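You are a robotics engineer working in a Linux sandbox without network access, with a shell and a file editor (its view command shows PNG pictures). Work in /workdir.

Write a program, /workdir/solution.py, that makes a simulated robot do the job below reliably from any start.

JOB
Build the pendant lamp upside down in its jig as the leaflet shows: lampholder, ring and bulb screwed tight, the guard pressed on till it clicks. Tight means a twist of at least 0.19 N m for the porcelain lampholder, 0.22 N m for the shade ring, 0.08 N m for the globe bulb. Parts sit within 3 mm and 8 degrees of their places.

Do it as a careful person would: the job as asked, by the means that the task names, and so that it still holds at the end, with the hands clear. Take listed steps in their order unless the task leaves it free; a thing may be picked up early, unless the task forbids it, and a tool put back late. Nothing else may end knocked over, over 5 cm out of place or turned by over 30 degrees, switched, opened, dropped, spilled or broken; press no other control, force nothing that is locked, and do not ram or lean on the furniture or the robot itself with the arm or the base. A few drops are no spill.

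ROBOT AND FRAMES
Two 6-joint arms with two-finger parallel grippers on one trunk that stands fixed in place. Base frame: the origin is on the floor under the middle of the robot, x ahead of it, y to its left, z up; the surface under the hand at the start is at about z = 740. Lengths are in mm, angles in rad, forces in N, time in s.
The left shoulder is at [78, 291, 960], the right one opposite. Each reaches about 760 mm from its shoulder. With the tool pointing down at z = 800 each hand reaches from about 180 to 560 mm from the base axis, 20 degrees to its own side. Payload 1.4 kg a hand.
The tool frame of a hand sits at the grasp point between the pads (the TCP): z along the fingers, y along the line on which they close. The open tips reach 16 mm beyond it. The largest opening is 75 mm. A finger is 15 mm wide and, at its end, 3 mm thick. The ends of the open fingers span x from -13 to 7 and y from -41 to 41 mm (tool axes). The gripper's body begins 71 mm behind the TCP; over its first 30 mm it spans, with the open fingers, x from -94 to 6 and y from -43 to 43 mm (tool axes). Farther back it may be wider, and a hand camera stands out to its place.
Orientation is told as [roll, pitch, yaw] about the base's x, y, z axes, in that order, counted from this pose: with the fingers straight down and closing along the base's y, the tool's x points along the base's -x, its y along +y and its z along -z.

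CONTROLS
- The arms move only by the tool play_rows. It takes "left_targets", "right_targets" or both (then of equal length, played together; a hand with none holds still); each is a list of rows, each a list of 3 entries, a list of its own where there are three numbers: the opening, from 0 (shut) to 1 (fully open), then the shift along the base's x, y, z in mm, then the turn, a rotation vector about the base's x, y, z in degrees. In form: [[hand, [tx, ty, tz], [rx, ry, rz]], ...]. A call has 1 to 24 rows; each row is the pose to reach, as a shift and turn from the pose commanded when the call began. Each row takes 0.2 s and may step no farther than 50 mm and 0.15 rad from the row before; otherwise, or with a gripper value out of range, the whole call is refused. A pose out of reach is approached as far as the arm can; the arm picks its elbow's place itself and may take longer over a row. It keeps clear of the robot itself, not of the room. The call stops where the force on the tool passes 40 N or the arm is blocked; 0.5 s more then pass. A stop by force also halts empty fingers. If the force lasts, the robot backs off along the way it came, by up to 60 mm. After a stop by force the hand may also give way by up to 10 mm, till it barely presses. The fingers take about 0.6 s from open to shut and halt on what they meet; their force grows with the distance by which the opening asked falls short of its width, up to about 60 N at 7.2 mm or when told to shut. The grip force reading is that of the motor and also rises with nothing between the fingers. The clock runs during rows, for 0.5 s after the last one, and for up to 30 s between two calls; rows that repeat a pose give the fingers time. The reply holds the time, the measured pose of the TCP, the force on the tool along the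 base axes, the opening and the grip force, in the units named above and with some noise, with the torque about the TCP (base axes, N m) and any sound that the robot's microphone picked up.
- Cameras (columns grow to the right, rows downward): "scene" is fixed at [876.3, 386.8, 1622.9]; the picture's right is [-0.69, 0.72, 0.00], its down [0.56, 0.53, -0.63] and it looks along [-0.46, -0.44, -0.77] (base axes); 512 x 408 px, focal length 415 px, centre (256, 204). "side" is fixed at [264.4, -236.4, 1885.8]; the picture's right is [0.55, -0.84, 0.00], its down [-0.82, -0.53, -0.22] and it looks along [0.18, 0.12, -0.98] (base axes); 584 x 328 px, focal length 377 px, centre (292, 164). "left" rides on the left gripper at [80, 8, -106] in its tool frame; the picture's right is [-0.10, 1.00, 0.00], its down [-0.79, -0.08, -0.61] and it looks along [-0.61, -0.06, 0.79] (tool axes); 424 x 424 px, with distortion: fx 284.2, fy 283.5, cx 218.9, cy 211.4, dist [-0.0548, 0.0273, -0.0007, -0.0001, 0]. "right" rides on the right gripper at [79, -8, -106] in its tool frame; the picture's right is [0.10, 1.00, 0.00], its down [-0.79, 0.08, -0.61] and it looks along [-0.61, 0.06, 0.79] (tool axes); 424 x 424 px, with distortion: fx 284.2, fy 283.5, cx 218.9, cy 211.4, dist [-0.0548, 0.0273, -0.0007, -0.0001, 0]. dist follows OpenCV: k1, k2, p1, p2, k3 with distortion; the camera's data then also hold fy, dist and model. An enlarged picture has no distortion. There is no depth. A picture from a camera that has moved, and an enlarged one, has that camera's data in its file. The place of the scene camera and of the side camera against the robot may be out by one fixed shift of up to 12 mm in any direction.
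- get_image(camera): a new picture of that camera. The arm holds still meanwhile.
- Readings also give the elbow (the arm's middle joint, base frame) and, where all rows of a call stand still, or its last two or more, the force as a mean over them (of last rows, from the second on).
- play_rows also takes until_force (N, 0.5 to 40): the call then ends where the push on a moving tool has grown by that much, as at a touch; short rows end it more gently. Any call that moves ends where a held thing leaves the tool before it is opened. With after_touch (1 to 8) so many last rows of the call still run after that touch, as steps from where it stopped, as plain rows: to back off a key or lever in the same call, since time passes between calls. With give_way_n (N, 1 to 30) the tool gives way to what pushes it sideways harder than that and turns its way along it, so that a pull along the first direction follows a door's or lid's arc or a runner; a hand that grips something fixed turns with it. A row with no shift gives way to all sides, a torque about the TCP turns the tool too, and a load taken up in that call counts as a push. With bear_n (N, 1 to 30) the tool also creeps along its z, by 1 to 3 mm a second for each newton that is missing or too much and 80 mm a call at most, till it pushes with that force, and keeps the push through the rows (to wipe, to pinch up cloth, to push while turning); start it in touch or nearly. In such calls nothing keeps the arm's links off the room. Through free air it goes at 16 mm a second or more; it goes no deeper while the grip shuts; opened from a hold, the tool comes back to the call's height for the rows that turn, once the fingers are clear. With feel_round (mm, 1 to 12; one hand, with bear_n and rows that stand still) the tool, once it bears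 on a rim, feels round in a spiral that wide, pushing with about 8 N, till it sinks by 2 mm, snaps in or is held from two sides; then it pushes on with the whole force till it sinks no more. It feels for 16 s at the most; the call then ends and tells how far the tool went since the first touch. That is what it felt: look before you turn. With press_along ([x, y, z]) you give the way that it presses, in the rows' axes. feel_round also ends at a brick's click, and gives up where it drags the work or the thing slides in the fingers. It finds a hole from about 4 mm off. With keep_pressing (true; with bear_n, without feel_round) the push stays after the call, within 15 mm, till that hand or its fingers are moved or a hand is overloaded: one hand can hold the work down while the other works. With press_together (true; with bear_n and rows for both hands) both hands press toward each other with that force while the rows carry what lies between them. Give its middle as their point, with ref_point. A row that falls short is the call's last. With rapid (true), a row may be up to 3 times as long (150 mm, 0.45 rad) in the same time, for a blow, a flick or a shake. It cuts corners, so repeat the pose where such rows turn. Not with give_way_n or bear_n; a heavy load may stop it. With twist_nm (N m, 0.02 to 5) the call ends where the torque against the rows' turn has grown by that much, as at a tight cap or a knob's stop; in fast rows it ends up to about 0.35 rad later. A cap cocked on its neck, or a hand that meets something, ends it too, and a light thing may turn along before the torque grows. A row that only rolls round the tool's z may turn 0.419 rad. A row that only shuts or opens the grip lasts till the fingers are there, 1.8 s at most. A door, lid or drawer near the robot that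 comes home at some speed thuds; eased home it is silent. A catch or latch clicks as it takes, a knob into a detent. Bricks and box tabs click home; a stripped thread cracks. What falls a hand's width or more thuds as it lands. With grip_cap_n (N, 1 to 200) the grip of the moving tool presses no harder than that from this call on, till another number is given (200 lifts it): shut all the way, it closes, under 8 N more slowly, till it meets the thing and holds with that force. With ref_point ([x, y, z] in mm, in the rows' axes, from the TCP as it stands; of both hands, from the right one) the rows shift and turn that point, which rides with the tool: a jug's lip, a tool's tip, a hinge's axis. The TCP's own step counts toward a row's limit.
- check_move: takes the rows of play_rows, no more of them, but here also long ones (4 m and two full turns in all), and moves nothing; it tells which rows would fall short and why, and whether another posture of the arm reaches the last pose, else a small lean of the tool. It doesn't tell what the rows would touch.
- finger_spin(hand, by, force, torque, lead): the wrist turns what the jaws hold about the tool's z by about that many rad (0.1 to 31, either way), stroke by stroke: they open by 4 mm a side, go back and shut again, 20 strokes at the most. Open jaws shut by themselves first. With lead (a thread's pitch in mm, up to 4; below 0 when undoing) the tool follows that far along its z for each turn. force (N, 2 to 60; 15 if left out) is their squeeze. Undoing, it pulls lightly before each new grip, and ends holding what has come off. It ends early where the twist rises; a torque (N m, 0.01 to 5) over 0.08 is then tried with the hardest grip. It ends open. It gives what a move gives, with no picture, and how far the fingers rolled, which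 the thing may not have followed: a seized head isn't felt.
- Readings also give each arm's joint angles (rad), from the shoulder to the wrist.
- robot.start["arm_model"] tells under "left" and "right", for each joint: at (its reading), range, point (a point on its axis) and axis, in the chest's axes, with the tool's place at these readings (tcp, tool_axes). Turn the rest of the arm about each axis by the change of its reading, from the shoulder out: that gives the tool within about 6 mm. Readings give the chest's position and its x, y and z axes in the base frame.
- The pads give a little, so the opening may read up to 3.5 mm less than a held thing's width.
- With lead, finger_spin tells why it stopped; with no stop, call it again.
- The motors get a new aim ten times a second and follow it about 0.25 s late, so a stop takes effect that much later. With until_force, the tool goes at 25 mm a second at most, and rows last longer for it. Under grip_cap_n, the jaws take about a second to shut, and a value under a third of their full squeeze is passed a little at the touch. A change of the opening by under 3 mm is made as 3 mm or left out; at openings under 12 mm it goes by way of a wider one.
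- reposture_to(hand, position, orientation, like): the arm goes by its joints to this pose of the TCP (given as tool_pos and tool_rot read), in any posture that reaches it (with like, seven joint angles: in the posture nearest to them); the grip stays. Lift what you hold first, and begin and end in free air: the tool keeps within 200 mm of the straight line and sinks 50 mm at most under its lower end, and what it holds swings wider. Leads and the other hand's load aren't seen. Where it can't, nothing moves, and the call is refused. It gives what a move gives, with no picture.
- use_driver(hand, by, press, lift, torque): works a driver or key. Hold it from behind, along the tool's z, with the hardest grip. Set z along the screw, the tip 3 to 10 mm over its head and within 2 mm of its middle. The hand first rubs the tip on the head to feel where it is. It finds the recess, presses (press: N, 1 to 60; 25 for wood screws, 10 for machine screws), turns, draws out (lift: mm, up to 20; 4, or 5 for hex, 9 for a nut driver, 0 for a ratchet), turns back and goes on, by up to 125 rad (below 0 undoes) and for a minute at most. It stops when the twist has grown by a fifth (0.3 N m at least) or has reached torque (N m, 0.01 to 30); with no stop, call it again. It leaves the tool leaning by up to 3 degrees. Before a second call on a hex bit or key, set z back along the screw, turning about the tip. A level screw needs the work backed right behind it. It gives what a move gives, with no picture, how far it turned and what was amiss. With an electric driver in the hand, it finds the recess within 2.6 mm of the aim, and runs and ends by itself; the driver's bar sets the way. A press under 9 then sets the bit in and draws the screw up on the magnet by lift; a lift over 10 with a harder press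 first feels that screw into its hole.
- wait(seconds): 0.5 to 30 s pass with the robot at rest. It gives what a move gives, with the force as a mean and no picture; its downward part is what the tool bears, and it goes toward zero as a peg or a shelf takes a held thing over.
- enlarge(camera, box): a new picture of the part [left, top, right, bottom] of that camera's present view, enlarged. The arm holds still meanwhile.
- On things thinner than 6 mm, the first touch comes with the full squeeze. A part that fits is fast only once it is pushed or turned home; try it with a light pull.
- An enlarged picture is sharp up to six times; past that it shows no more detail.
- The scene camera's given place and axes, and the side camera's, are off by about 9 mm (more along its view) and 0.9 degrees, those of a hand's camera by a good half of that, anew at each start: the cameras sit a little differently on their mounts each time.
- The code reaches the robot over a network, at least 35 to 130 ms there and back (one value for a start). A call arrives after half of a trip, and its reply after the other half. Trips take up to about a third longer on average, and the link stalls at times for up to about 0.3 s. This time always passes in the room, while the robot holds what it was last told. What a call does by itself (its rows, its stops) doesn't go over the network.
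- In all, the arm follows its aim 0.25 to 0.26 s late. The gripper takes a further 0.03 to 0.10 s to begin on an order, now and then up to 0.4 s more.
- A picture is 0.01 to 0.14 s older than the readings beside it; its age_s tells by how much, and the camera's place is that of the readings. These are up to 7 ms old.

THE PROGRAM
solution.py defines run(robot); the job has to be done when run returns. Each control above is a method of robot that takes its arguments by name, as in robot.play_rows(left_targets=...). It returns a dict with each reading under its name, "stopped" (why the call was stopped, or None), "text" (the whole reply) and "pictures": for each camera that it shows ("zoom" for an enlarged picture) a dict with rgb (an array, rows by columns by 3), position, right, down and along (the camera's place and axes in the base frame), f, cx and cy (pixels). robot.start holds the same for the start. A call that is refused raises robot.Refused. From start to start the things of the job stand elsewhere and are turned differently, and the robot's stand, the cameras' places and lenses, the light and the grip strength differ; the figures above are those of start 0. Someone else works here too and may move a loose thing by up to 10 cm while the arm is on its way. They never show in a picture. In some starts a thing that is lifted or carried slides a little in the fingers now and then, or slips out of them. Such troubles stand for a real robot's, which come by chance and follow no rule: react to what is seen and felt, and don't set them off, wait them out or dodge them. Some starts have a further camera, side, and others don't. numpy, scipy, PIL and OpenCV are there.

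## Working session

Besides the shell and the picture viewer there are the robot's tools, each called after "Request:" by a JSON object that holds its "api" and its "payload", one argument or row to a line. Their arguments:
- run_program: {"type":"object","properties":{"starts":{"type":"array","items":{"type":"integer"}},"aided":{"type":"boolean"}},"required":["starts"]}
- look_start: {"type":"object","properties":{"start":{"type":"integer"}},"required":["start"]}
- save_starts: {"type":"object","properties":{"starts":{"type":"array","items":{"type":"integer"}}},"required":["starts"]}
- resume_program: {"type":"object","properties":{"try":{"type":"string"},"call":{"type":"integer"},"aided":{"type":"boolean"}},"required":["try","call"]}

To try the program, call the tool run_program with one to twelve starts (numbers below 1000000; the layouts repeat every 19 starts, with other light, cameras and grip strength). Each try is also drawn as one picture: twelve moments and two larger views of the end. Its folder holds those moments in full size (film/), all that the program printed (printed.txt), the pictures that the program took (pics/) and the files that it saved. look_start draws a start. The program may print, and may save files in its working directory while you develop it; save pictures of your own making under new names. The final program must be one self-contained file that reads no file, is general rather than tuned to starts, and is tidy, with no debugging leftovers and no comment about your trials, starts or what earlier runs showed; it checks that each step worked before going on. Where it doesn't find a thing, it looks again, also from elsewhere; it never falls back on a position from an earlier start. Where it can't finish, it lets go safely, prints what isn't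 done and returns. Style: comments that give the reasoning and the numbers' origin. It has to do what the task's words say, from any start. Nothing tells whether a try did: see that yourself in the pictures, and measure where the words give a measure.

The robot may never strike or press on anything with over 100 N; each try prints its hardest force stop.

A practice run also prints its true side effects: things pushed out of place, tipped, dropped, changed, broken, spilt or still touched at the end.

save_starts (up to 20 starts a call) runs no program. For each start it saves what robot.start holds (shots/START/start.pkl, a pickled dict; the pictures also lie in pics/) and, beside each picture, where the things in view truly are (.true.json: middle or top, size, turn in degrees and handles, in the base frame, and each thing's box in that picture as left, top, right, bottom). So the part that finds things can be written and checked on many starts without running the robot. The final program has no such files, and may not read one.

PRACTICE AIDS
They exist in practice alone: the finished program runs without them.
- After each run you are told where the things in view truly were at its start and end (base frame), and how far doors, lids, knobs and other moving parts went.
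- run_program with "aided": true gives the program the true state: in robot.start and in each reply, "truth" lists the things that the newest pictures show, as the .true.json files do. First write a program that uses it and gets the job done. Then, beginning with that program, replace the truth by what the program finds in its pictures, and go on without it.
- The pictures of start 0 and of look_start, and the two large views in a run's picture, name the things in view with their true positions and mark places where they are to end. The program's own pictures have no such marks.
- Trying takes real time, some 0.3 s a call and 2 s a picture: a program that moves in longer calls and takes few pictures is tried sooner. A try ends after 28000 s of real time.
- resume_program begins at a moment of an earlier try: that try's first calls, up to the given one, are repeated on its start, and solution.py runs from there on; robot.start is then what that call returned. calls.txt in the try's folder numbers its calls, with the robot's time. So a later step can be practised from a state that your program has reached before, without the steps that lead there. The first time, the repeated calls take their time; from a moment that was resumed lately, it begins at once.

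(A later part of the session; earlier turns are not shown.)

```bash
cd /workdir && cat src/00_head.py src/10_geometry.py src/20_parts.py
```

```text
"""Build the pendant lamp upside down in its jig."""
from collections import namedtuple
from functools import cached_property, partial
from itertools import product

import cv2
import numpy as np
from numpy.linalg import norm
from scipy import ndimage
from scipy.interpolate import PchipInterpolator
from scipy.optimize import least_squares
from scipy.spatial.transform import Rotation

RAD = np.pi / 180

# ---------------------------------------------------------------------------
# Frames and the arm's kinematics. Most of these work on whole stacks of poses.
# ---------------------------------------------------------------------------

TABLE = 740.0                      # height of the table top, from the task sheet
UP = np.array([0.0, 0.0, 1.0])
DOWN = np.diag([-1.0, 1.0, -1.0])  # the tool's axes when its orientation reads zero


def rot_about(axis, angle):
    i, j = (axis + 1) % 3, (axis + 2) % 3
    rot = np.zeros(np.shape(angle) + (3, 3))
    rot[..., axis, axis] = 1
    rot[..., i, i] = rot[..., j, j] = np.cos(angle)
    rot[..., j, i], rot[..., i, j] = np.sin(angle), -np.sin(angle)
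    return rot


rot_x, rot_y, rot_z = (partial(rot_about, axis) for axis in range(3))


def rot_of(vector):
    return Rotation.from_rotvec(np.array(vector, float)).as_matrix()


def vector_of(rot):
    return Rotation.from_matrix(np.array(rot)).as_rotvec()


def rotate(rot, v):
    return (rot @ np.asarray(v, float)[..., None])[..., 0]


def unit(v):
    return v / (norm(v, axis=-1, keepdims=True) + 1e-12)


def angle_between(a, b):
    """In degrees."""
    return np.degrees(np.arctan2(norm(np.cross(a, b), axis=-1), np.sum(a * b, -1)))


def swing(a, b):
    """The smallest rotation that takes direction a to direction b."""
    return rot_of(unit(np.cross(a, b)) * angle_between(a, b) * RAD)


class Pose:
    """A frame: its origin p and its axes R (as columns) in the frame above."""

    def __init__(self, p=(0, 0, 0), R=np.eye(3)):
        stack = np.broadcast_shapes(np.shape(p)[:-1], np.shape(R)[:-2])
        self.p, self.R = np.zeros(stack + (3,)) + p, np.zeros(stack + (3, 3)) + R

    def __getitem__(self, index):
        return Pose(self.p[index], self.R[index])

    def __mul__(self, other):
        return Pose(self.p + rotate(self.R, other.p), self.R @ other.R)

    def inv(self):
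        back = self.R.swapaxes(-1, -2)
        return Pose(-rotate(back, self.p), back)

    def out(self, points):
        """Points of this frame in the frame above."""
        turned = np.asarray(points, float) @ self.R.swapaxes(-1, -2)
        return turned + (self.p[..., None, :] if np.ndim(points) > 1 else self.p)

    def into(self, points):
        return (np.asarray(points, float) - self.p) @ self.R

    def shifted(self, by):
        return Pose(self.p + by, self.R)

    def turned(self, rot, about):
        return Pose(about + rotate(rot, self.p - about), rot @ self.R)

    def spun(self, degrees):
        """Turned about its own z."""
        return Pose(self.p, self.R @ rot_z(np.asarray(degrees) * RAD))

    def toward(self, other, parts):
        """The poses at these parts (0 to 1) of the straight way to another pose."""
        turns = rot_of(np.multiply.outer(parts, vector_of(other.R @ self.R.T)))
        return Pose(self.p + np.multiply.outer(parts, other.p - self.p), turns @ self.R)

    @property
    def axis(self):
        return self.R[..., 2]


# Link lengths, read off robot.start["arm_model"]; both arms are alike. The TCP lies
# 44 mm beside the last joint's axis, on the camera's side.
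SHOULDER, UPPER_ARM, WRIST = 20.0, 264.0, 73.9
FOREARM = np.array([-60.0, 0.0, 245.0])
HAND = np.array([44.2, 0.0, 166.3])
# The joints' ranges. The elbow is kept 12 degrees short of straight, where a
# millimetre of reach would take a wide swing of the joints.
LOW = np.array([-2.58, -1.535, 0.45, -1.535, -1.535, -2.059])
HIGH = np.array([2.58, 2.059, 3.0, 1.535, 1.535, 2.059])


def links(q):
    """The frames of the elbow, the wrist and the tool at joint angles q, measured from
    the first joint's axis at shoulder height."""
    pan = rot_z(q[..., 0])
    upper = pan @ rot_y(q[..., 1])
    elbow = Pose(pan[..., 0] * SHOULDER + upper[..., 2] * UPPER_ARM, upper @ rot_y(q[..., 2]))
    wrist = Pose(elbow.out(FOREARM), elbow.R @ rot_y(q[..., 3]))
    hand = wrist.R @ rot_x(q[..., 4]) @ rot_z(q[..., 5])
    return elbow, wrist, Pose(wrist.p + wrist.axis * WRIST + hand @ HAND, hand)


def joints(tool):
    """The inverse of links, elbow up. Beyond the arm's reach the elbow comes out
    straight, which is outside its range above."""
    w = tool.p - tool.R @ HAND
    pan = np.arctan2(w[..., 1], w[..., 0])
    m = rot_z(-pan) @ tool.R
    pitch = np.arctan2(m[..., 0, 2], m[..., 2, 2]) % (2 * np.pi)
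    r = np.hypot(w[..., 0], w[..., 1]) - SHOULDER - WRIST * np.sin(pitch)
    z = w[..., 2] - WRIST * np.cos(pitch)
    fore = norm(FOREARM)
    bend = np.arccos(np.clip((r * r + z * z - UPPER_ARM ** 2 - fore ** 2) / (2 * UPPER_ARM * fore), -1, 1))
    lift = np.arctan2(r, z) - np.arctan2(fore * np.sin(bend), UPPER_ARM + fore * np.cos(bend))
    elbow = bend + np.arctan2(-FOREARM[0], FOREARM[2])
    return np.stack([pan, lift, elbow, pitch - lift - elbow,
                     np.arcsin(np.clip(-m[..., 1, 2], -1, 1)), np.arctan2(m[..., 1, 0], m[..., 1, 1])], -1)


# ---------------------------------------------------------------------------
# Solids: each gives its distance from points, and the edges that an eye would see
# ---------------------------------------------------------------------------

def polygon_edges(corners, step=1.5):
    """Points along a closed polygon, and the direction of the edge at each."""
    points, along = [], []
    for a, b in zip(corners, np.roll(corners, -1, 0)):
        n = max(2, int(norm(b - a) / step))
        points.append(a + np.outer((np.arange(n) + 0.5) / n, b - a))
        along.append(np.tile(unit(b - a), (n, 1)))
    return np.vstack(points), np.vstack(along)


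def circle(radius, z, n, start=0.0):
    a = start + np.arange(n) * 2 * np.pi / n
    return np.c_[radius * np.cos(a), radius * np.sin(a), np.full(n, float(z))]


class Turned:
    """A solid of revolution about z.

    The profile runs anticlockwise through (radius, height) corners. A corner with a
    third entry is a crease that shows in pictures even where it is no silhouette.
    """
    CELL, PAD = 0.5, 60.0

    def __init__(self, profile):
        self.corners = np.array([c[:2] for c in profile], float)
        self.crease = np.array([len(c) > 2 for c in profile])
        self.radius, self.height = self.corners.max(0)
        size = (np.array([self.height + 2 * self.PAD, self.radius + self.PAD]) / self.CELL).astype(int)
        inside = np.zeros(size, np.uint8)
        cv2.fillPoly(inside, [np.round((self.corners + [0, self.PAD]) / self.CELL * 16).astype(np.int32)], 1, shift=4)
        depth = ndimage.distance_transform_edt(inside) - 1
        self.grid = self.CELL * np.where(inside, -depth, ndimage.distance_transform_edt(1 - inside))

    @cached_property
    def skin(self):
        """Points all over its corners."""
        return np.vstack([circle(r, z, int(r / 3) + 8) for r, z in self.corners])

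    def distance(self, points):
        """True within PAD of the solid; farther off it gives PAD or more."""
        rows, columns = self.grid.shape
        row = np.clip((points[..., 2] + self.PAD) / self.CELL + 0.5, 0, rows - 1)
        column = np.minimum(np.hypot(points[..., 0], points[..., 1]) / self.CELL + 0.5, columns - 1)
        return self.grid[row.astype(int), column.astype(int)]

    def edges(self, eye):
        a, step = self.corners, np.roll(self.corners, -1, 0) - self.corners
        normal = unit(np.c_[step[:, 1], -step[:, 0]])
        reach, bearing = np.hypot(eye[0], eye[1]), np.arctan2(eye[1], eye[0])
        # A face is turned to the eye where slope * cos(angle - bearing) + rest > 0.
        slope = normal[:, 0] * reach
        rest = normal[:, 1] * (eye[2] - a[:, 1]) - normal[:, 0] * a[:, 0]
        ring = circle(1.0, 0, 180, bearing)
        facing = slope[:, None] * np.cos(np.arange(180) * 2 * RAD) + rest[:, None] > 0
        before = np.roll(facing, 1, 0)
        convex = (np.roll(normal, 1, 0) * step).sum(1) < 0
        shows = ((facing != before) & convex[:, None]) | (facing & before & self.crease[:, None])
        i, j = np.nonzero(shows & (a[:, :1] > 1))
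        points, along = [ring[j] * a[i, :1] + UP * a[i, 1:]], [np.cross(UP, ring[j])]
        for k in np.nonzero((np.abs(rest) < np.abs(slope)) & (normal[:, 0] > 0))[0]:
            n = int(norm(step[k]) / 1.5) + 1
            rz = a[k] + np.outer((np.arange(n) + 0.5) / n, step[k])
            for side in (-1, 1):
                out = rot_z(bearing + side * np.arccos(-rest[k] / slope[k]))[:, 0]
                points.append(out * rz[:, :1] + UP * rz[:, 1:])
                along.append(np.tile(unit(out * step[k, 0] + UP * step[k, 1]), (n, 1)))
        return np.vstack(points), np.vstack(along)


class Prism:
    """An upright prism over a convex polygon, whose corners run anticlockwise."""

    def __init__(self, corners, bottom, top):
        self.corners = np.array(corners, float)[:, :2] @ np.eye(2, 3)
        self.normals = unit(np.cross(np.roll(self.corners, -1, 0) - self.corners, UP))
        self.radius, self.bottom, self.height = norm(self.corners, axis=1).max(), bottom, top

    def distance(self, points):
        aside = (points @ self.normals.T - (self.corners * self.normals).sum(1)).max(-1)
        beyond = np.maximum(points[..., 2] - self.height, self.bottom - points[..., 2])
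        return np.where((aside > 0) & (beyond > 0), np.hypot(aside, beyond), np.maximum(aside, beyond))

    def edges(self, eye):
        low, high = self.corners + UP * self.bottom, self.corners + UP * self.height
        found = [polygon_edges(c) for c in [low, high, *np.stack([low, high], 1)]]
        return np.vstack([f[0] for f in found]), np.vstack([f[1] for f in found])


def box(length, width, height):
    return Prism(np.array([(-1, -1), (1, -1), (1, 1), (-1, 1)]) * [length / 2, width / 2], 0, height)


class Group:
    """Several solids as one, with marks on them (outlines of holes and screw heads)."""

    def __init__(self, solids, marks=()):
        self.solids, self.marks = solids, [polygon_edges(m) for m in marks]
        self.radius, self.height = max(s.radius for s in solids), max(s.height for s in solids)

    @cached_property
    def skin(self):
        return np.vstack([s.skin for s in self.solids])

    def distance(self, points):
        return np.min([s.distance(points) for s in self.solids], 0)

    def edges(self, eye):
        found = [s.edges(eye) for s in self.solids] + self.marks
        return np.vstack([f[0] for f in found]), np.vstack([f[1] for f in found])

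# ---------------------------------------------------------------------------
# The things. Their sizes were measured in close pictures; z runs from the end that
# is lowest in the finished lamp.
# ---------------------------------------------------------------------------

def smooth(radii, heights, n):
    z = np.linspace(heights[0], heights[-1], n)
    return list(zip(PchipInterpolator(heights, radii)(z), z))


BOWL = smooth([47, 66, 75, 86, 95, 99, 100], [0, 8, 18, 30, 45, 60, 75], 16)
GLOBE = [(23.5 * np.cos(a), 62.5 + 23.5 * np.sin(a)) for a in np.linspace(0.1, np.pi / 2, 12)]
HOOP = Turned([(95, 0), (105.5, 0), (105.5, 10.6, 1), (95, 10.6, 1)])
HUB = Turned([(0, 41), (12.6, 41), (12.6, 61.5), (11, 63, 1), (0, 63)])
BOSS_TOP = 41.0

SHAPES = {
    "jig": Group([box(140, 160, 17), Turned([(0, 17), (38, 17, 1), (38, BOSS_TOP, 1), (0, BOSS_TOP)])],
                 [circle(13.2, BOSS_TOP, 6)] + [circle(4.1, 17.5, 12) + [x, y, 0] for x in (-56, 56) for y in (-66, 66)]),
    "block": Group([box(190, 72, 30)], [circle(14.1, 30, 30) + [x, 0, 0] for x in (-50, 50)]),
    "cup": Turned([(0, 0), (10.4, 0), (11.4, 1), (11.4, 20), (23, 20, 1), (27, 24, 1), (27, 60, 1), (20, 60, 1),
                   (17.5, 57.5, 1), (17.5, 38), (0, 38)]),
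    "lampholder": Turned([(0, 0), (15.7, 0), (16.7, 1), (16.7, 15.5), (27, 15.5), (27, 20.7, 1), (19.9, 20.7),
                          (19.9, 55.3), (17.2, 58), (14, 58, 1), (14, 36), (0, 36)]),
    "gasket": Turned([(20.8, 0), (28, 0), (28, 7, 1), (20.8, 7, 1)]),
    "shade": Turned([(21.1, 0)] + BOWL[:-1] + [(100, 75, 1)] + [(r - 1.5, z) for r, z in BOWL[:0:-1]]
                    + [(45.3, 2, 1), (21.1, 2, 1)]),
    "ring": Turned([(20.8, 0), (28, 0), (28, 14.6, 1), (20.8, 14.6, 1)]),
    "bulb": Turned([(0, 0), (8, 0), (13.1, 4), (13.1, 23.5, 1)]
                   + smooth([13.2, 13.6, 16.5, 20.2, 22.7, 23.5], [24, 30, 38, 46, 54, 62.5], 15) + GLOBE),
    "guard": Group([HOOP, HUB]),
}
# What a hand has to keep clear of, where that is more than shows: the guard's six wires
# are taken as a closed shell.
BULK = {**SHAPES, "guard": Group([HOOP, HUB, Turned([(12, 41), (60, 34), (88, 20), (98, 5), (103, 10), (92, 27),
                                                     (64, 40), (12, 46)])])}

# The leans (degrees of a thing's z from upright) at which it can come to rest.
LEANS = {"cup": (0, 90, 56, 180), "lampholder": (0, 102, 55, 180), "bulb": (80, 0)}

# Colours as bounds on log(red / green), log(blue / green) and log brightness, each less
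# that of the wood, which takes out the light and the camera's cast.
COLOURS = {
    "white": ((-0.27, 0.13, -0.45), (0.0, 0.42, 2)),
    "black": ((-0.5, 0.10, -5), (0.03, 0.9, -0.6)),
    "red": ((0.35, -0.5, -1.8), (3, 0.25, 0.4)),
    "brass": ((-0.2, -3, -0.9), (0.25, -0.13, 2)),
    "brown": ((0.05, -0.14, -1.4), (0.3, 0.14, -0.4)),
    "hollow": ((0.02, -0.5, -2.8), (0.35, -0.02, -0.65)),
}

# How a thing shows from above: in its colour all round a circle of one radius at some
# height, and not so on circles of other radii.
Patch = namedtuple("Patch", "colour height radius clear")
PATCHES = {
    "jig": Patch("brown", 17, 60, (24, 125)),
    "block": Patch("hollow", 30, 7, (24,)),
    "cup": Patch("black", 38, 15, (52,)),
    "lampholder": Patch("white", 28, 18, (46,)),
    "gasket": Patch("red", 5, 24.5, (10, 38)),
    "shade": Patch("white", 75, 70, (118,)),
    "ring": Patch("brass", 10, 24.5, (8, 42)),
    "bulb": Patch("white", 30, 11, (44,)),
    "guard": Patch("brass", 8, 100, (82, 118)),
}


class Thing:
    def __init__(self, kind, pose, shape=None):
        self.kind, self.pose = kind, pose
        self.shape, self.bulk = shape or SHAPES[kind], shape or BULK[kind]

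    @property
    def middle(self):
        return self.pose.out(UP * self.shape.height / 2)

    @property
    def size(self):
        """The radius of a ball about its middle that holds it."""
        return np.hypot(self.shape.radius, self.shape.height / 2)


def resting(kind, spot, lean=0, heading=0):
    """The pose of a part that rests on the table with its middle over a spot."""
    R = rot_z(heading * RAD) @ rot_y(lean * RAD)
    r, z = np.hypot(*BULK[kind].skin[:, :2].T), BULK[kind].skin[:, 2]
    foot = np.asarray(spot) - R[:, 2] * SHAPES[kind].height / 2
    return Pose([foot[0], foot[1], TABLE - np.min(z * R[2, 2] - r * np.sin(lean * RAD))], R)
```

```bash
cd /workdir && cat src/30_vision.py src/40_arm.py
```

```text
# ---------------------------------------------------------------------------
# Pictures: fitting a solid's outline to the edges in them
# ---------------------------------------------------------------------------

class View:
    """An enlarged (so undistorted) picture that an arm took at joint angles q, with a mask
    of what the robot's own fingers leave free."""

    def __init__(self, picture, arm, q):
        self.rgb = picture["rgb"].astype(np.float32)
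        self.f = picture["f"]
        self.centre = np.array([picture["cx"], picture["cy"]]) - 0.5
        self.arm, self.q, self.camera = arm, q, arm.camera(q)
        self.free = np.zeros(self.rgb.shape[:2], np.uint8)
        self.free[3:-3, 3:-3] = 1
        # Colour steps count more than steps in brightness, which shadows make too.
        mix = np.array([[0.33, 0.33, 0.33], [1.2, -1.2, 0], [0, 1.2, -1.2]], np.float32)
        blurred = cv2.GaussianBlur(self.rgb, (0, 0), 0.9) @ mix.T
        level = cv2.GaussianBlur(blurred[..., 0], (0, 0), 8)[..., None] + 25
        self.slope_u = cv2.Sobel(blurred, cv2.CV_32F, 1, 0) / (8 * level)
        self.slope_v = cv2.Sobel(blurred, cv2.CV_32F, 0, 1) / (8 * level)
        red, green, blue = cv2.split(np.log(cv2.GaussianBlur(self.rgb, (0, 0), 0.7) + 8))
        self.tone = cv2.merge([red - green, blue - green, (red + green + blue) / 3])

    def project(self, points):
        c = self.camera.into(points)
        return c[..., :2] / np.maximum(c[..., 2:], 1.0) * self.f + self.centre

    def scale_at(self, point):
        """Pixels per millimetre at a point."""
        return self.f / max(self.camera.into(point)[2], 1.0)

    def hide(self, points):
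        """Mask the convex hull of points."""
        hull = cv2.convexHull(np.clip(self.project(points), -4000, 4000).astype(np.int32))
        cv2.fillConvexPoly(self.free, hull, 0)

    def is_free(self, uv):
        return sample(self.free, uv, cv2.INTER_NEAREST) > 0

    def shows(self, colour):
        low, high = np.array(COLOURS[colour]) + self.arm.wood
        return np.all((self.tone > low) & (self.tone < high), -1).astype(np.float32)

    @cached_property
    def edge_maps(self):
        """For eight directions, at half size, how much each place looks like an edge
        (0 to 1). What is hidden counts a little, as it speaks neither for nor against."""
        maps = []
        for nu, nv, _ in circle(1, 0, 16)[:8].astype(np.float32):
            step = norm(self.slope_u * nu + self.slope_v * nv, axis=-1) - norm(self.slope_u * nv - self.slope_v * nu, axis=-1)
            step = cv2.dilate(np.maximum(step, 0), np.ones((3, 3)))
            merit = np.where(self.free, step ** 2 / (step ** 2 + (1.5 * EDGE) ** 2), 0.2)
            maps.append(cv2.GaussianBlur(merit[::2, ::2], (0, 0), 0.7))
        return maps

    def edge_strength(self, uv, normal):
        """How sharply the colour steps along the normals, less its step across them."""
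        du, dv = sample(self.slope_u, uv), sample(self.slope_v, uv)
        nu, nv = normal[..., :1], normal[..., 1:]
        return np.maximum(norm(du * nu + dv * nv, axis=-1) - norm(du * nv - dv * nu, axis=-1), 0)


def sample(image, uv, mode=cv2.INTER_LINEAR):
    """The image's values at the pixels uv; zero outside it."""
    grid = np.asarray(uv, np.float32).reshape(len(uv), -1, 2)
    values = cv2.remap(image, grid[..., 0], grid[..., 1], mode)
    return values.reshape(np.shape(uv)[:-1] + image.shape[2:])


def outline(view, solid, pose, others=()):
    """The solid's edge points that the view can show, about one in every four pixels,
    with their normals in the picture. others are (solid, pose) pairs that may hide it."""
    points, along = solid.edges(pose.into(view.camera.p))
    points, along = pose.out(points), along @ pose.R.T
    uv = view.project(points)
    keep = np.unique(np.floor(uv / 4) @ [1, 4096], return_index=True)[1]
    points, along = points[keep], along[keep]
    steps = np.r_[1.5:30:1.5, 30:200:2.5]
    rays = points[:, None] + unit(view.camera.p - points)[:, None] * steps[:, None]
    # A ray starts on the surface; farther on, a near miss counts as a hit, so that the
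    # steps can't jump a thin wall.
    seen = np.all(solid.distance(pose.into(rays)) > np.where(steps < 16, -0.3, 0.4), 1)
    for other, place in others:
        seen &= other.distance(place.into(rays)).min(1) > 0.7
    plane = np.cross(along, points - view.camera.p) @ view.camera.R
    return points[seen], unit(plane[seen, :2])


# A colour step of 1.5 % of the brightness per pixel is about what wood grain and noise
# reach; a part's edge is several times stronger.
EDGE = 0.015


def best_shift(view, points, normals, within):
    """The shift (mm, across the view) that lays the outline on the most edges."""
    scale = view.scale_at(points.mean(0))
    reach = int(within * scale / 2) + 1
    bins = np.round(np.arctan2(normals[:, 1], normals[:, 0]) / np.pi * 8).astype(int) % 8
    uv = np.round(view.project(points) / 2).astype(int)
    size = np.array(view.free.shape[::-1]) // 2
    usable = np.all((uv > -reach) & (uv < size + reach), 1)
    votes = np.zeros((2 * reach + 1, 2 * reach + 1), np.float32)
    for b in set(bins):
        merit = np.pad(view.edge_maps[b], 2 * reach, constant_values=0.2)
        for u, v in uv[usable & (bins == b)] + reach:
            votes += merit[v:v + 2 * reach + 1, u:u + 2 * reach + 1]
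    v, u = np.unravel_index(votes.argmax(), votes.shape)
    return view.camera.R[:, :2] @ (np.array([u, v]) - reach) * 2 / scale


def match_edges(view, points, normals, spread):
    """For each outline point, the offset (pixels) of the likeliest edge along its
    normal, and that edge's strength (zero where the point is masked or finds none)."""
    reach = int(2.5 * spread) + 2
    offsets = np.arange(-reach, reach + 0.1, 0.5)
    uv = view.project(points)[:, None] + normals[:, None] * offsets[:, None]
    side = np.c_[-normals[:, 1], normals[:, 0]][:, None]
    strength = np.mean([view.edge_strength(uv + k * side, normals[:, None]) for k in (-1.5, 0, 1.5)], 0)
    strength = ndimage.gaussian_filter1d(strength, 1.0, axis=1)
    left, mid, right = strength[:, :-2], strength[:, 1:-1], strength[:, 2:]
    peak = (mid >= left) & (mid > right) & view.is_free(uv)[:, 1:-1]
    merit = peak * mid / (mid + 3 * EDGE) * np.exp(-0.5 * (offsets[1:-1] / spread) ** 2)
    pick = np.arange(len(points)), merit.argmax(1)
    fraction = (left[pick] - right[pick]) / np.minimum(left[pick] - 2 * mid[pick] + right[pick], -1e-9) / 2
    return offsets[1:-1][pick[1]] + 0.5 * np.clip(fraction, -1, 1), mid[pick] * peak[pick]


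Fit = namedtuple("Fit", "pose support count covariance")


def fit_pose(views, solid, pose, slack, search=0.0, others=()):
    """Move a solid from a guessed pose till its outline lies on the pictures' edges.

    slack: how far the guess may be off, as shifts along (mm) and turns about (degrees)
    the frame's x, y and z. search: first look for the outline within so many mm.
    The support of the result is the share of its outline that lies on an edge.
    """
    slack = np.array(slack, float) * [1, 1, 1, RAD, RAD, RAD] + 1e-6
    middle = UP * solid.height / 2
    if search:
        points, normals = outline(views[0], solid, pose, others)
        if len(points) >= 10:
            shift = best_shift(views[0], points, normals, search)
            # Slide along the line of sight to where the guess allows the solid best.
            ray = unit(pose.out(middle) + shift - views[0].camera.p)
            shift -= ray * np.sum(ray * shift / slack[:3] ** 2) / np.sum(ray ** 2 / slack[:3] ** 2)
            pose = pose.shifted(shift)
    moved = np.zeros(6)
    for spread in (8, 6, 5, 4, 3, 2.5, 2, 1.5, 1.5):
        normal_matrix, pull = np.diag(1 / slack ** 2), -moved / slack ** 2
        pivot, hits, count = pose.out(middle), 0, 0
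        for view in views:
            points, normals = outline(view, solid, pose, others)
            free = view.is_free(view.project(points)) if len(points) else []
            points, normals = points[free], normals[free]
            if len(points) < 10:
                continue
            offset, strength = match_edges(view, points, normals, spread)
            c = view.camera.into(points)
            push = view.f / c[:, 2:] * np.c_[normals, -(normals * c[:, :2]).sum(1) / c[:, 2]] @ view.camera.R.T
            jacobian = np.c_[push, np.cross(points - pivot, push)]
            # Neighbouring points err alike, so six of them count as one reading to a pixel.
            weight = strength ** 2 / (strength ** 2 + EDGE ** 2) / (1 + (2 * offset / spread) ** 2) / 6
            normal_matrix += jacobian.T @ (jacobian * weight[:, None])
            pull += jacobian.T @ (weight * offset)
            hits += np.sum((strength > EDGE) & (np.abs(offset) < 1.5))
            count += len(points)
        step = np.linalg.solve(normal_matrix, pull)
        moved += step
        pose = pose.turned(rot_of(step[3:]), pivot).shifted(step[:3])
    return Fit(pose, hits / max(count, 1), count, np.linalg.inv(normal_matrix))


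# ---------------------------------------------------------------------------
# Maps of the table's colours, for finding where to look closer
# ---------------------------------------------------------------------------

CELL = 3.0
# All of the table that either hand can reach.
MAP = np.stack([*np.meshgrid(np.arange(-90, 930, CELL), np.arange(-900, 900, CELL), indexing="ij")], -1) @ np.eye(2, 3) + UP * TABLE


def wood_tone(views):
    """The table's tone. Most of what is reddish or yellowish is wood, and the table is
    the brighter part of it; the floor is darker."""
    tones = np.vstack([view.tone[view.free > 0][::7] for view in views])
    tones = tones[tones[:, 0] - tones[:, 1] > 0.15]
    return np.median(tones[tones[:, 2] > np.percentile(tones[:, 2], 45)], 0)


def lay_flat(view, colour, height):
    """Where on the map, at some height, the view shows a colour, and where it sees at all."""
    uv = view.project(MAP + UP * height)
    free = view.is_free(uv).astype(np.float32)
    return sample(view.shows(colour), uv) * free, free


def round_mean(image, radius):
    reach = int(radius / CELL) + 2
    kernel = np.maximum(1 - np.abs(np.hypot(*np.mgrid[-reach:reach + 1, -reach:reach + 1]) - radius / CELL), 0)
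    return cv2.filter2D(image, -1, kernel / kernel.sum())


def likely_spots(views, patch, count):
    """The places on the table that look most like a patch, as (likeness, point)."""
    flat = [lay_flat(view, patch.colour, patch.height) for view in views]
    shown, free = np.sum(flat, 0)
    share = [round_mean(shown, r) / (round_mean(free, r) + 0.25) for r in (patch.radius, *patch.clear)]
    likeness = cv2.GaussianBlur(share[0] - np.max(share[1:], 0), (0, 0), 0.7)
    spots = []
    while len(spots) < count and likeness.max() > 0.12:
        spot = MAP[np.unravel_index(likeness.argmax(), likeness.shape)]
        spots.append((likeness.max(), spot))
        likeness[norm(MAP - spot, axis=-1) < max(patch.radius, 35)] = 0
    return spots

# ---------------------------------------------------------------------------
# One arm: its true pose from its readings, its moves and its camera
# ---------------------------------------------------------------------------

OPEN = 75.0  # the largest opening

# The gripper as balls (x, y, z, radius) in the tool frame, measured in pictures of it.
# A finger's y counts from its inner face.
FINGER_END = np.array([(5.5, 1.5, 14.5, 1.5), (-2.5, 1.5, 14.5, 1.5), (4.5, 2.5, 6, 2.5), (-10, 2.5, 5, 2.5),
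                       (3, 4, -8, 4), (-9, 4, -8, 4), (-21, 4, -8, 4)])
FINGER_ROOT = np.array([(0, 7, -24, 7), (-18, 7, -24, 7), (-37, 7, -26, 7), (-4, 12, -45, 11), (-26, 12, -45, 11),
                        (-48, 12, -43, 11), (-68, 12, -48, 11), (-85, 12, -53, 11)])
PALM = np.array([(x, y, -67, 13) for x in (-83, -57, -31, -6) for y in (-29, 0, 29)])
BEHIND = np.array([(-44, 0, -100, 30), (-44, 0, -140, 30), (-85, 0, -90, 14),
                   (20, 0, -113, 8), (50, 0, -113, 8), (81, 0, -114, 19)])
# The wrist's motors in the wrist's frame, and the forearm in the elbow's.
WRIST_BALLS = np.array([(0, 0, 0, 45), (0, 0, 74, 40), (-70, 0, 74, 40)])
FOREARM_BALLS = np.array([(-60, 0, 100, 38), (-60, 0, 170, 38)])
ALL_WAYS = unit(np.array(list(product((-1.0, 0.0, 1.0), repeat=3))))


def finger(balls, opening, side):
    return (balls + [0, opening / 2, 0, 0]) * [1, side, 1, 1]


def camera_pose(picture):
    axes = np.c_[picture["right"], picture["down"], picture["along"]]
    return Pose(picture["position"], Rotation.from_matrix(axes).as_matrix())


class Setback(Exception):
    """A step didn't go as planned."""


class Arm:
    """Joint angles q are always those of the readings; poses are always true ones.

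    errors turns the one into the other. It holds the offsets of the six joints, the
    shift (3) and tilt (2) of the arm's stand, and the shift (3) and turn (3) of the
    camera on its mount.
    """

    def __init__(self, robot, name):
        self.robot, self.name, self.reply = robot, name, robot.start
        self.base = robot.start["chest position"] + np.array(robot.start["arm_model"][name]["point"][0]) * [1, 1, 0]
        self.outward = np.sign(self.base[1])
        picture = robot.start["pictures"][name]
        self.mount = self.pose_as_read().inv() * camera_pose(picture).shifted(-self.base)
        self.lens = {key: picture[key] for key in ("f", "cx", "cy")}
        self.size = len(picture["rgb"])
        self.errors = np.zeros(17)
        self.wood = None     # the table's tone in its camera
        self.opening = OPEN  # as ordered; 0 while it grips
        self.held = None     # the thing in the fingers
        self.hold = None     # its pose in the tool's frame

    def reads(self, what):
        return np.array(self.reply[f"{self.name}_{what}"])

    def pose_as_read(self):
        return Pose(self.reads("tool_pos") - self.base, Rotation.from_euler("xyz", self.reads("tool_rot")).as_matrix() @ DOWN)

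    @property
    def q(self):
        return joints(self.pose_as_read())

    @property
    def tool(self):
        return self.frames(self.q)[2]

    def stand(self):
        return Pose(self.base + self.errors[6:9], rot_x(self.errors[9]) @ rot_y(self.errors[10]))

    def frames(self, q):
        stand = self.stand()
        return [stand * frame for frame in links(q + self.errors[:6])]

    def solve(self, tool):
        return joints(self.stand().inv() * tool) - self.errors[:6]

    def eye(self):
        """The camera's pose in the tool's frame."""
        return self.mount * Pose(self.errors[11:14], rot_of(self.errors[14:]))

    def camera(self, q):
        return self.frames(q)[2] * self.eye()

    def posture(self, pan, radius, height, pitch):
        """Joint angles with the arm swung outward by pan and the fingers pitched outward."""
        turn = rot_z(pan * RAD * self.outward)
        return joints(Pose(turn @ [radius, 0, height - self.base[2]], turn @ rot_y(-pitch * RAD) @ DOWN))

    def range_of(self, point):
        return norm((point - self.base)[..., :2], axis=-1)

    def leeway(self, q):
        """How far (rad) the joints are from their limits, both as read and in truth. The
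        arm may swing 65 degrees toward the other one, which is parked beyond that."""
        both = np.stack([q, q + self.errors[:6]])
        return np.minimum(np.minimum(both - LOW, HIGH - both).min((0, -1)), 65 * RAD + q[..., 0] * self.outward)

    def balls(self, q, opening):
        """Centres and radii of the balls that stand for the hand and forearm. The radii
        hold a margin, which grows from nothing at the fingertips."""
        fingers = [finger(balls, opening, side) for balls in (FINGER_END, FINGER_ROOT) for side in (-1, 1)]
        hand = np.vstack(fingers + [PALM, BEHIND])
        elbow, wrist, tool = self.frames(q)
        centres = np.concatenate([tool.out(hand[:, :3]), wrist.out(WRIST_BALLS[:, :3]), elbow.out(FOREARM_BALLS[:, :3])], -2)
        return centres, np.r_[hand[:, 3] + np.clip(-hand[:, 2] / 20, 0, 5), WRIST_BALLS[:, 3] + 8, FOREARM_BALLS[:, 3] + 8]

    def play(self, path, **how):
        """Play joint angles as rows. Rows count from the commanded pose, which the tool
        trails a little, so counting from the pose as read takes out the last call's lag."""
        here, poses = self.pose_as_read(), links(np.array(path))[2]
        turns = np.degrees(vector_of(poses.R @ here.R.T))
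        rows = [[self.opening / OPEN, shift.tolist(), turn.tolist()] for shift, turn in zip(poses.p - here.p, turns)]
        self.reply = self.robot.play_rows(**{self.name + "_targets": rows}, **how)
        if self.held:
            self.held.pose = self.tool * self.hold
        return self.reply["stopped"]

    def follow(self, corners):
        """Go through free air along straight lines in joint space, and come to rest."""
        corners = np.vstack([self.q, corners])
        fine = np.vstack([np.linspace(a, b, 200) for a, b in zip(corners, corners[1:])])
        tool = links(fine)[2]
        turn = norm(np.diff(tool.R, axis=0), axis=(1, 2)) / np.sqrt(2)
        # A row may step 50 mm and 0.15 rad; these steps leave room for the lag.
        rows = np.r_[0, np.cumsum(np.maximum(norm(np.diff(tool.p, axis=0), axis=1) / 32, turn / 0.11))]
        n = int(rows[-1]) + 2
        path = fine[np.searchsorted(rows, np.linspace(0, rows[-1], n + 1)[1:] - 1e-9)]
        for part in np.array_split(path, n // 22 + 1):
            stopped = self.play(np.vstack([part, part[-1:], part[-1:]]))
            if stopped or norm(self.pose_as_read().p - links(part[-1])[2].p) > 12:
                raise Setback(f"the {self.name} arm was held up on its way")

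    def look(self, point=None, radius=None):
        """A View of a ball about a point, or of all that the camera sees."""
        box = np.array([0, 0, self.size, self.size], float)
        if point is not None:
            c = self.camera(self.q).into(point)
            depth = max(c[2], 50)
            middle = c[:2] / depth * self.lens["f"] + [self.lens["cx"], self.lens["cy"]]
            half = np.clip(radius * norm(c) / depth ** 2 * self.lens["f"], self.size / 10, self.size / 2)
            middle = np.clip(middle, half, self.size - half)
            box = np.r_[middle - half, middle + half]
        picture = self.robot.enlarge(camera=self.name, box=np.round(box).tolist())["pictures"]["zoom"]
        q = joints((camera_pose(picture) * self.mount.inv()).shifted(-self.base))
        view = View(picture, self, q)
        # The mask needs a wider margin as long as the camera's mount is unknown.
        tool, margin = self.frames(q)[2], 1.5 if self.errors.any() else 5.0
        pieces = [PALM * [1, 4, 1, 1]]  # the fingers' racks stand out sideways
        for side in (-1, 1):
            end, root = (finger(balls, self.reads("width"), side) for balls in (FINGER_END, FINGER_ROOT))
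            pieces += [end, np.vstack([end[-3:], root, root[3:] - [0, 0, 18, 0]])]
        for balls in pieces:
            skin = balls[:, None, :3] + (balls[:, None, 3:] + margin) * ALL_WAYS
            view.hide(tool.out(skin.reshape(-1, 3)))
        return view
```

```bash
cd /workdir && cat src/50_bench.py src/60_finding.py
```

```text
# ---------------------------------------------------------------------------
# The bench: what stands where, and how a hand gets past it
# ---------------------------------------------------------------------------

# Postures as Arm.posture takes them. Parked, a hand is clear of all that the other can
# reach. The high postures, over any part of the table, are what routes lift toward.
PARKED = (55, 260, 1020, 8)
HIGH_POSTURES = ((300, 1030, 12), (420, 1050, 25), (540, 1020, 40))


class Bench:
    def __init__(self, robot):
        self.arms = [Arm(robot, "left"), Arm(robot, "right")]
        # The beam that carries the arms overhangs the table in places.
        self.things = [Thing("beam", Pose([40, 0, 803]), box(244, 864, 59))]
        self.things += [Thing("shoulder", Pose(arm.base - UP * 100), Turned([(0, 0), (55, 0), (55, 150), (0, 150)]))
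                        for arm in self.arms]
        # Till the table has been looked over, the hands stay above the tallest part.
        self.floor = TABLE + 100

    def all_of(self, kind):
        return [thing for thing in self.things if thing.kind == kind]

    def gap(self, points, skip=()):
        """Each point's distance from the nearest thing."""
        gap = np.full(points.shape[:-1], np.inf)
        for thing in self.things:
            if thing not in skip:
                near = np.abs(points - thing.middle).max(-1) < thing.size + Turned.PAD
                distance = thing.bulk.distance(thing.pose.into(points[near]))
                gap[near] = np.minimum(gap[near], np.where(distance < Turned.PAD - 1, distance, np.inf))
        return gap

    def clearance(self, arm, q, opening=None, skip=(), floor_weight=1.0):
        """The least gap round the arm at each q. Without an opening it is taken as it
        is now, with what it holds."""
        centres, radii = arm.balls(q, arm.reads("width") if opening is None else opening)
        if arm.held and opening is None:
            load = (arm.frames(q)[2] * arm.hold).out(arm.held.bulk.skin)
            centres, radii = np.concatenate([centres, load], -2), np.r_[radii, np.zeros(load.shape[-2])]
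            skip = (*skip, arm.held)
        return np.minimum(self.gap(centres, skip) - radii, (centres[..., 2] - radii - self.floor) * floor_weight).min(-1)

    def route(self, arm, goal):
        """Corners of a short way to the joint angles goal. Away from its ends it keeps
        25 mm from all things and 100 mm over the table, where a thing may have been moved."""
        def lifts(q):
            tops = [np.r_[q[0], arm.posture(0, *high)[1:5], q[5]] for high in HIGH_POSTURES]
            return [q] + [q + part * (top - q) for top in tops for part in (0.2, 0.4, 0.7, 1.0)]

        ends = np.array([arm.q, goal])
        room, places = self.clearance(arm, ends, floor_weight=0.25), arm.frames(ends)[2].p
        known = {}

        def is_clear(a, b, widen):
            key = (a.tobytes(), b.tobytes(), widen)
            if key not in known:
                path = np.linspace(a, b, int(np.abs(b - a).max() / 0.03) + 2)
                away = norm(arm.frames(path)[2].p[:, None] - places, axis=-1)
                need = np.minimum((room + widen * away).min(1), 25) - 2
                known[key] = np.all(self.clearance(arm, path, floor_weight=0.25) > need)
            return known[key]

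        ways = sorted(([ends[0], a, b, goal] for a, b in product(lifts(ends[0]), lifts(goal))),
                      key=lambda way: norm(np.diff(way, axis=0), axis=1).sum())
        for widen, way in product((0.15, 0.05, 0.0), ways):
            if all(is_clear(way[i], way[i + 1], widen) for i in (0, 2, 1)):
                return way[1:]
        raise Setback(f"the {arm.name} arm has no clear way")

    def park(self, arm):
        goal = arm.posture(*PARKED)
        if np.abs(arm.q - goal).max() > 0.05:
            arm.follow(self.route(arm, goal))

    def go(self, arm, goal):
        for other in self.arms:
            if other is not arm:
                self.park(other)
        arm.follow(self.route(arm, goal))

    def viewpoints(self, arm, point, distance, skip=(), leans=(15, 30, 45)):
        """Joint angles at which the camera has a clear sight of a point, the handiest first.

        The picture is free of the fingers about a line 19 degrees off the tool's z.
        """
        lean, heading, roll, far = np.array(list(product(leans, range(0, 360, 20), range(0, 360, 20), (1, 1.3, 1.7)))).T
        R = rot_z(heading * RAD) @ rot_y(-lean * RAD) @ DOWN @ rot_z(roll * RAD)
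        eye = Pose(point - R[..., 2] * (distance * far)[:, None], R)
        q = arm.solve(eye * Pose(arm.eye().p, rot_y(-19 * RAD)).inv())
        cost = 4 * far + np.abs(lean - 30) / 20 + np.abs(q[:, 4:]).sum(1) - 3 * np.minimum(arm.leeway(q), 0.4)
        ok = np.nonzero(arm.leeway(q) > 0.05)[0]
        ok = ok[np.argsort(cost[ok])][:500]
        ok = ok[self.clearance(arm, q[ok]) > 20]
        sight = np.linspace(eye.p[ok], point, 12, axis=1)[:, :10]
        return q[ok[self.gap(sight, skip).min(1) > 20]]

# ---------------------------------------------------------------------------
# Finding the things, and learning from them how the arms' readings err
# ---------------------------------------------------------------------------

# Three bands of postures, whose pictures together cover an arm's whole reach.
NEAR, MID, FAR = (230, 1000, -3), (350, 1020, 8), (420, 1050, 26)
SWEEP = ((95, NEAR), (55, MID), (40, FAR), (0, FAR), (-40, FAR), (-48, MID), (-35, NEAR), (3, MID), (33, NEAR))

# How large Arm.errors may be. The sheet gives 2 to 6 degrees at the tool, which come
# mostly from the wrist, and some 5 mm and half a degree for the camera's mount.
ERROR_SIZES = np.r_[np.array([1, 1, 1, 3, 3, 4]) * RAD, 8, 8, 6, 0.4 * RAD, 0.4 * RAD, 3, 3, 5, np.full(3, 0.6 * RAD)]

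# A right outline lies on edges nearly all round, a wrong one on about half at the most.
GOOD = 0.72

Sighting = namedtuple("Sighting", "arm q thing pose weight")


def guesses(kind, spot):
    """The poses that a thing may have where its colour shows."""
    if kind == "jig":
        return [Pose(spot).spun(a) for a in range(0, 180, 15)]
    if kind == "block":  # the spot is one of its holes
        return [Pose(spot).spun(a) * Pose([50, 0, 0]) for a in range(0, 360, 12)]
    return [resting(kind, spot, lean, heading) for lean in LEANS.get(kind, (0,))
            for heading in (range(0, 360, 15) if lean % 180 else (0,))]


def has_colour(view, thing, pose):
    patch = PATCHES[thing.kind]
    points = circle(patch.radius, patch.height, 40)
    if thing.kind == "block":
        points = np.vstack([points + [x, 0, 0] for x in (-50, 50)])
    if thing.kind == "bulb":
        points += UP * 30
    uv = view.project(pose.out(points))
    free = view.is_free(uv)
    return free.any() and sample(view.shows(patch.colour), uv)[free].mean() > 0.25


class Scout(Bench):
    def __init__(self, robot):
        super().__init__(robot)
        self.overview, self.sightings = [], []
        self.jig = self.builder = self.helper = None

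    def ready_arms(self, point):
        """The calibrated arms, the nearest to a point first."""
        return sorted((arm for arm in self.arms if arm.errors.any()), key=lambda arm: arm.range_of(point))

    def sweep(self, arm, offset=0):
        views = []
        for pan, band in SWEEP:
            self.go(arm, arm.posture(pan + offset, *band))
            views.append(arm.look())
        self.overview = [view for view in self.overview if view.arm is not arm] + views
        arm.wood = wood_tone(views)

    def fit(self, view, thing, poses, within, lean=3):
        """The best fit of a thing in a view, from guesses up to some mm off; None if poor."""
        others = [(t.shape, t.pose) for t in self.things if t is not thing and t.kind != "leaflet"
                  and norm(t.middle - poses[0].p) < t.size + thing.size + 120]
        best = Fit(None, 0, 0, None)
        for pose in poses:
            fit = fit_pose([view], thing.shape, pose, [within, within, 3 + within / 4, lean, lean, 10], within, others)
            if fit.support > best.support and fit.count > 40 and has_colour(view, thing, fit.pose):
                best = fit
            if best.support > 0.93:
                break
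        if best.support > 0.5:
            best = fit_pose([view], thing.shape, best.pose, [5, 5, 5, lean, lean, 5], 0, others)
        debug("fit", view, thing, best)
        return best if best.support > GOOD else None

    def inspect(self, thing, poses, within, arms=None, tries=2):
        """Look for a thing from near, from more than one side if need be, and note its pose."""
        point = poses[0].out(UP * thing.shape.height / 2)
        skip = [t for t in self.things if norm(t.middle - point) < t.size or t is thing]
        for arm in arms or self.ready_arms(point):
            places = self.viewpoints(arm, point, 140 + 1.4 * thing.size, skip)
            for _ in range(tries):
                if not len(places):
                    break
                self.go(arm, places[0])
                view = arm.look(point, 1.1 * thing.size + within)
                fit = self.fit(view, thing, poses, within)
                if fit:
                    thing.pose = fit.pose
                    return view, fit
                places = places[norm(arm.camera(places).p - view.camera.p, axis=1) > 100]
            if len(places):
                break
        return None

    def search(self, kind, spots, within=25, arms=None):
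        """Inspect the spots that nothing known accounts for, till one is a thing of this kind."""
        for _, spot in spots:
            if any(self.claims(t, kind, spot) for t in self.things):
                continue
            thing = Thing(kind, Pose(spot))
            seen = self.inspect(thing, guesses(kind, spot), within, arms)
            if seen and not any(t.kind == kind and norm(t.middle - thing.middle) < 25 for t in self.things):
                self.things.append(thing)
                self.learn_from(thing, *seen)
                return thing
        return None

    def claims(self, thing, kind, spot):
        if thing.kind not in PATCHES:  # the leaflet, or the robot with all behind its beam
            return thing.shape.distance(thing.pose.into([max(spot[0], 40), spot[1], TABLE + 90])) < 5
        return PATCHES[thing.kind].colour == PATCHES[kind].colour and norm((thing.middle - spot)[:2]) < thing.shape.radius + 8

    def learn_from(self, thing, view, fit):
        """Add a sighting of a thing that stands upright on the table, and adjust to it."""
        if thing.kind == "bulb" or thing.pose.axis[2] < 0.98:
            return
        # Beside the fit's own scatter: the joints' play, and a depth that is judged by size.
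        depth = 0.005 * (thing.middle - view.camera.p)
        scatter = fit.covariance + np.diag([0.4, 0.4, 0.4, 0.3 * RAD, 0.3 * RAD, 0.3 * RAD]) ** 2
        scatter[:3, :3] += np.outer(depth, depth)
        weight = np.linalg.inv(np.linalg.cholesky(scatter))
        self.sightings.append(Sighting(view.arm, view.q, thing, view.camera.inv() * fit.pose, weight))
        self.adjust()

    def adjust(self):
        """Find the arms' errors and the things' places that explain all sightings best."""
        things = list({s.thing: None for s in self.sightings})
        groups = [(arm, [s for s in self.sightings if s.arm is arm]) for arm in self.arms]
        groups = [(arm, np.array([s.q for s in own]), [things.index(s.thing) for s in own],
                   Pose([s.pose.p for s in own], [s.pose.R for s in own]), np.array([s.weight for s in own]))
                  for arm, own in groups if own]
        middles, n = np.array([UP * t.shape.height / 2 for t in things]), 17 * len(groups)

        def places(x):
            x, y, heading = x[n:].reshape(-1, 3).T
            return Pose(np.c_[x, y, np.full(len(x), TABLE)], rot_z(heading / 100))

        def misfit(x):
            misses = [x[:n]]
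            for (arm, q, which, seen, weight), errors in zip(groups, x[:n].reshape(-1, 17)):
                arm.errors = errors * ERROR_SIZES
                found, place = arm.camera(q) * seen, places(x)[which]
                miss = np.c_[found.p + rotate(found.R, middles[which]) - place.p - middles[which],
                             vector_of(found.R @ place.inv().R)]
                misses.append(rotate(weight, miss).ravel())
            return np.concatenate(misses)

        x = np.concatenate([group[0].errors / ERROR_SIZES for group in groups]
                           + [[*t.pose.p[:2], 100 * np.arctan2(t.pose.R[1, 0], t.pose.R[0, 0])] for t in things])
        x = least_squares(misfit, x, loss="soft_l1", f_scale=2.0, ftol=1e-4).x
        debug("adjust", self, misfit(x)[n:])
        misfit(x)
        for thing, pose in zip(things, places(x)):
            thing.pose = pose
        for view in self.overview:
            view.camera = view.arm.camera(view.q)

    def calibrate(self, arm, thing):
        """Look at a thing in ten postures that differ as much as they can."""
        used = [s.q for s in self.sightings if s.arm is arm] or [arm.q]
        for _ in range(16):
            if sum(s.arm is arm and s.thing is thing for s in self.sightings) >= 10:
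                return
            places = np.vstack([self.viewpoints(arm, thing.middle, 200, [thing], [lean]) for lean in (10, 25, 38, 50)])
            places = places[arm.range_of(arm.frames(places)[2].p) < arm.range_of(thing.middle) + 40]
            used.append(places[norm((places[:, None] - used) * [2, 1, 1, 1.5, 1.5, 0.6], axis=-1).min(1).argmax()])
            self.go(arm, used[-1])
            within = (65, 50, 40, 30, 20)[min(sum(s.arm is arm for s in self.sightings), 4)]
            view = arm.look(thing.middle, thing.size + within)
            poses = [thing.pose.spun(a).shifted(UP * z) for z in (0, -15, 15) for a in (0, -5, 5)]
            fit = self.fit(view, thing, poses, within, lean=5)
            if fit:
                self.learn_from(thing, view, fit)
        raise Setback(f"the {arm.name} camera doesn't see the {thing.kind} well enough")

    def spots(self, kind, count=6):
        return likely_spots([view for view in self.overview if view.arm.errors.any()], PATCHES[kind], count)

    def mark_leaflet(self):
        """Fence off the leaflet: the large white area nearest the jig that isn't the shade.
        Laid flat, it covers the table from its foot on, away from the cameras."""
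        shown, free = np.zeros((2,) + MAP.shape[:2])
        shades = self.spots("shade", 1)
        for view in self.overview:
            if view.arm.errors.any():
                white, seen = lay_flat(view, "white", 0)
                at_rim = MAP + (view.camera.p - MAP) * SHAPES["shade"].height / (view.camera.p[2] - TABLE)
                for _, spot in shades:
                    white *= norm((at_rim - spot)[..., :2], axis=-1) > 125
                shown, free = shown + white, free + seen
        white = cv2.morphologyEx(np.uint8(shown > 0.5 * free), cv2.MORPH_CLOSE, np.ones((7, 7)))
        labels, n = ndimage.label(cv2.morphologyEx(white, cv2.MORPH_OPEN, np.ones((9, 9))))
        areas = [MAP[labels == k] for k in range(1, n + 1) if np.sum(labels == k) * CELL ** 2 > 15000]
        if areas:
            area = min(areas, key=lambda a: norm(a - self.jig.middle, axis=1).min())
            hull = cv2.convexHull((area - area.mean(0))[:, :2].astype(np.float32))
            fence = Thing("leaflet", Pose(area.mean(0)), Prism(cv2.approxPolyDP(hull, 6, True)[:, 0], 0, 280))
            self.things = [t for t in self.things if t.kind != "leaflet"] + [fence]

    def look_over(self):
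        """Find everything, and calibrate one arm on the jig and the other on the block."""
        for offset in (0, 18):
            for arm in self.arms:
                self.sweep(arm, offset)
            # The views don't agree yet, so each is searched on its own.
            spots = [spot for view in self.overview for spot in likely_spots([view], PATCHES["jig"], 1)]
            for spot in sorted(spots, key=lambda s: -s[0])[:5]:
                self.builder, self.helper = sorted(self.arms, key=lambda arm: arm.range_of(spot[1]))
                self.jig = self.search("jig", [spot], 70, [self.builder])
                if self.jig:
                    break
            if self.jig:
                break
        else:
            raise Setback("the jig isn't to be seen")
        self.calibrate(self.builder, self.jig)
        self.mark_leaflet()
        block = self.search("block", self.spots("block"))
        self.calibrate(self.helper, block or self.jig)
        self.mark_leaflet()
        for kind in ("shade", "guard", "cup", "bulb", "lampholder", "ring", "gasket", "gasket"):
            self.search(kind, self.spots(kind))
        self.floor = TABLE
```

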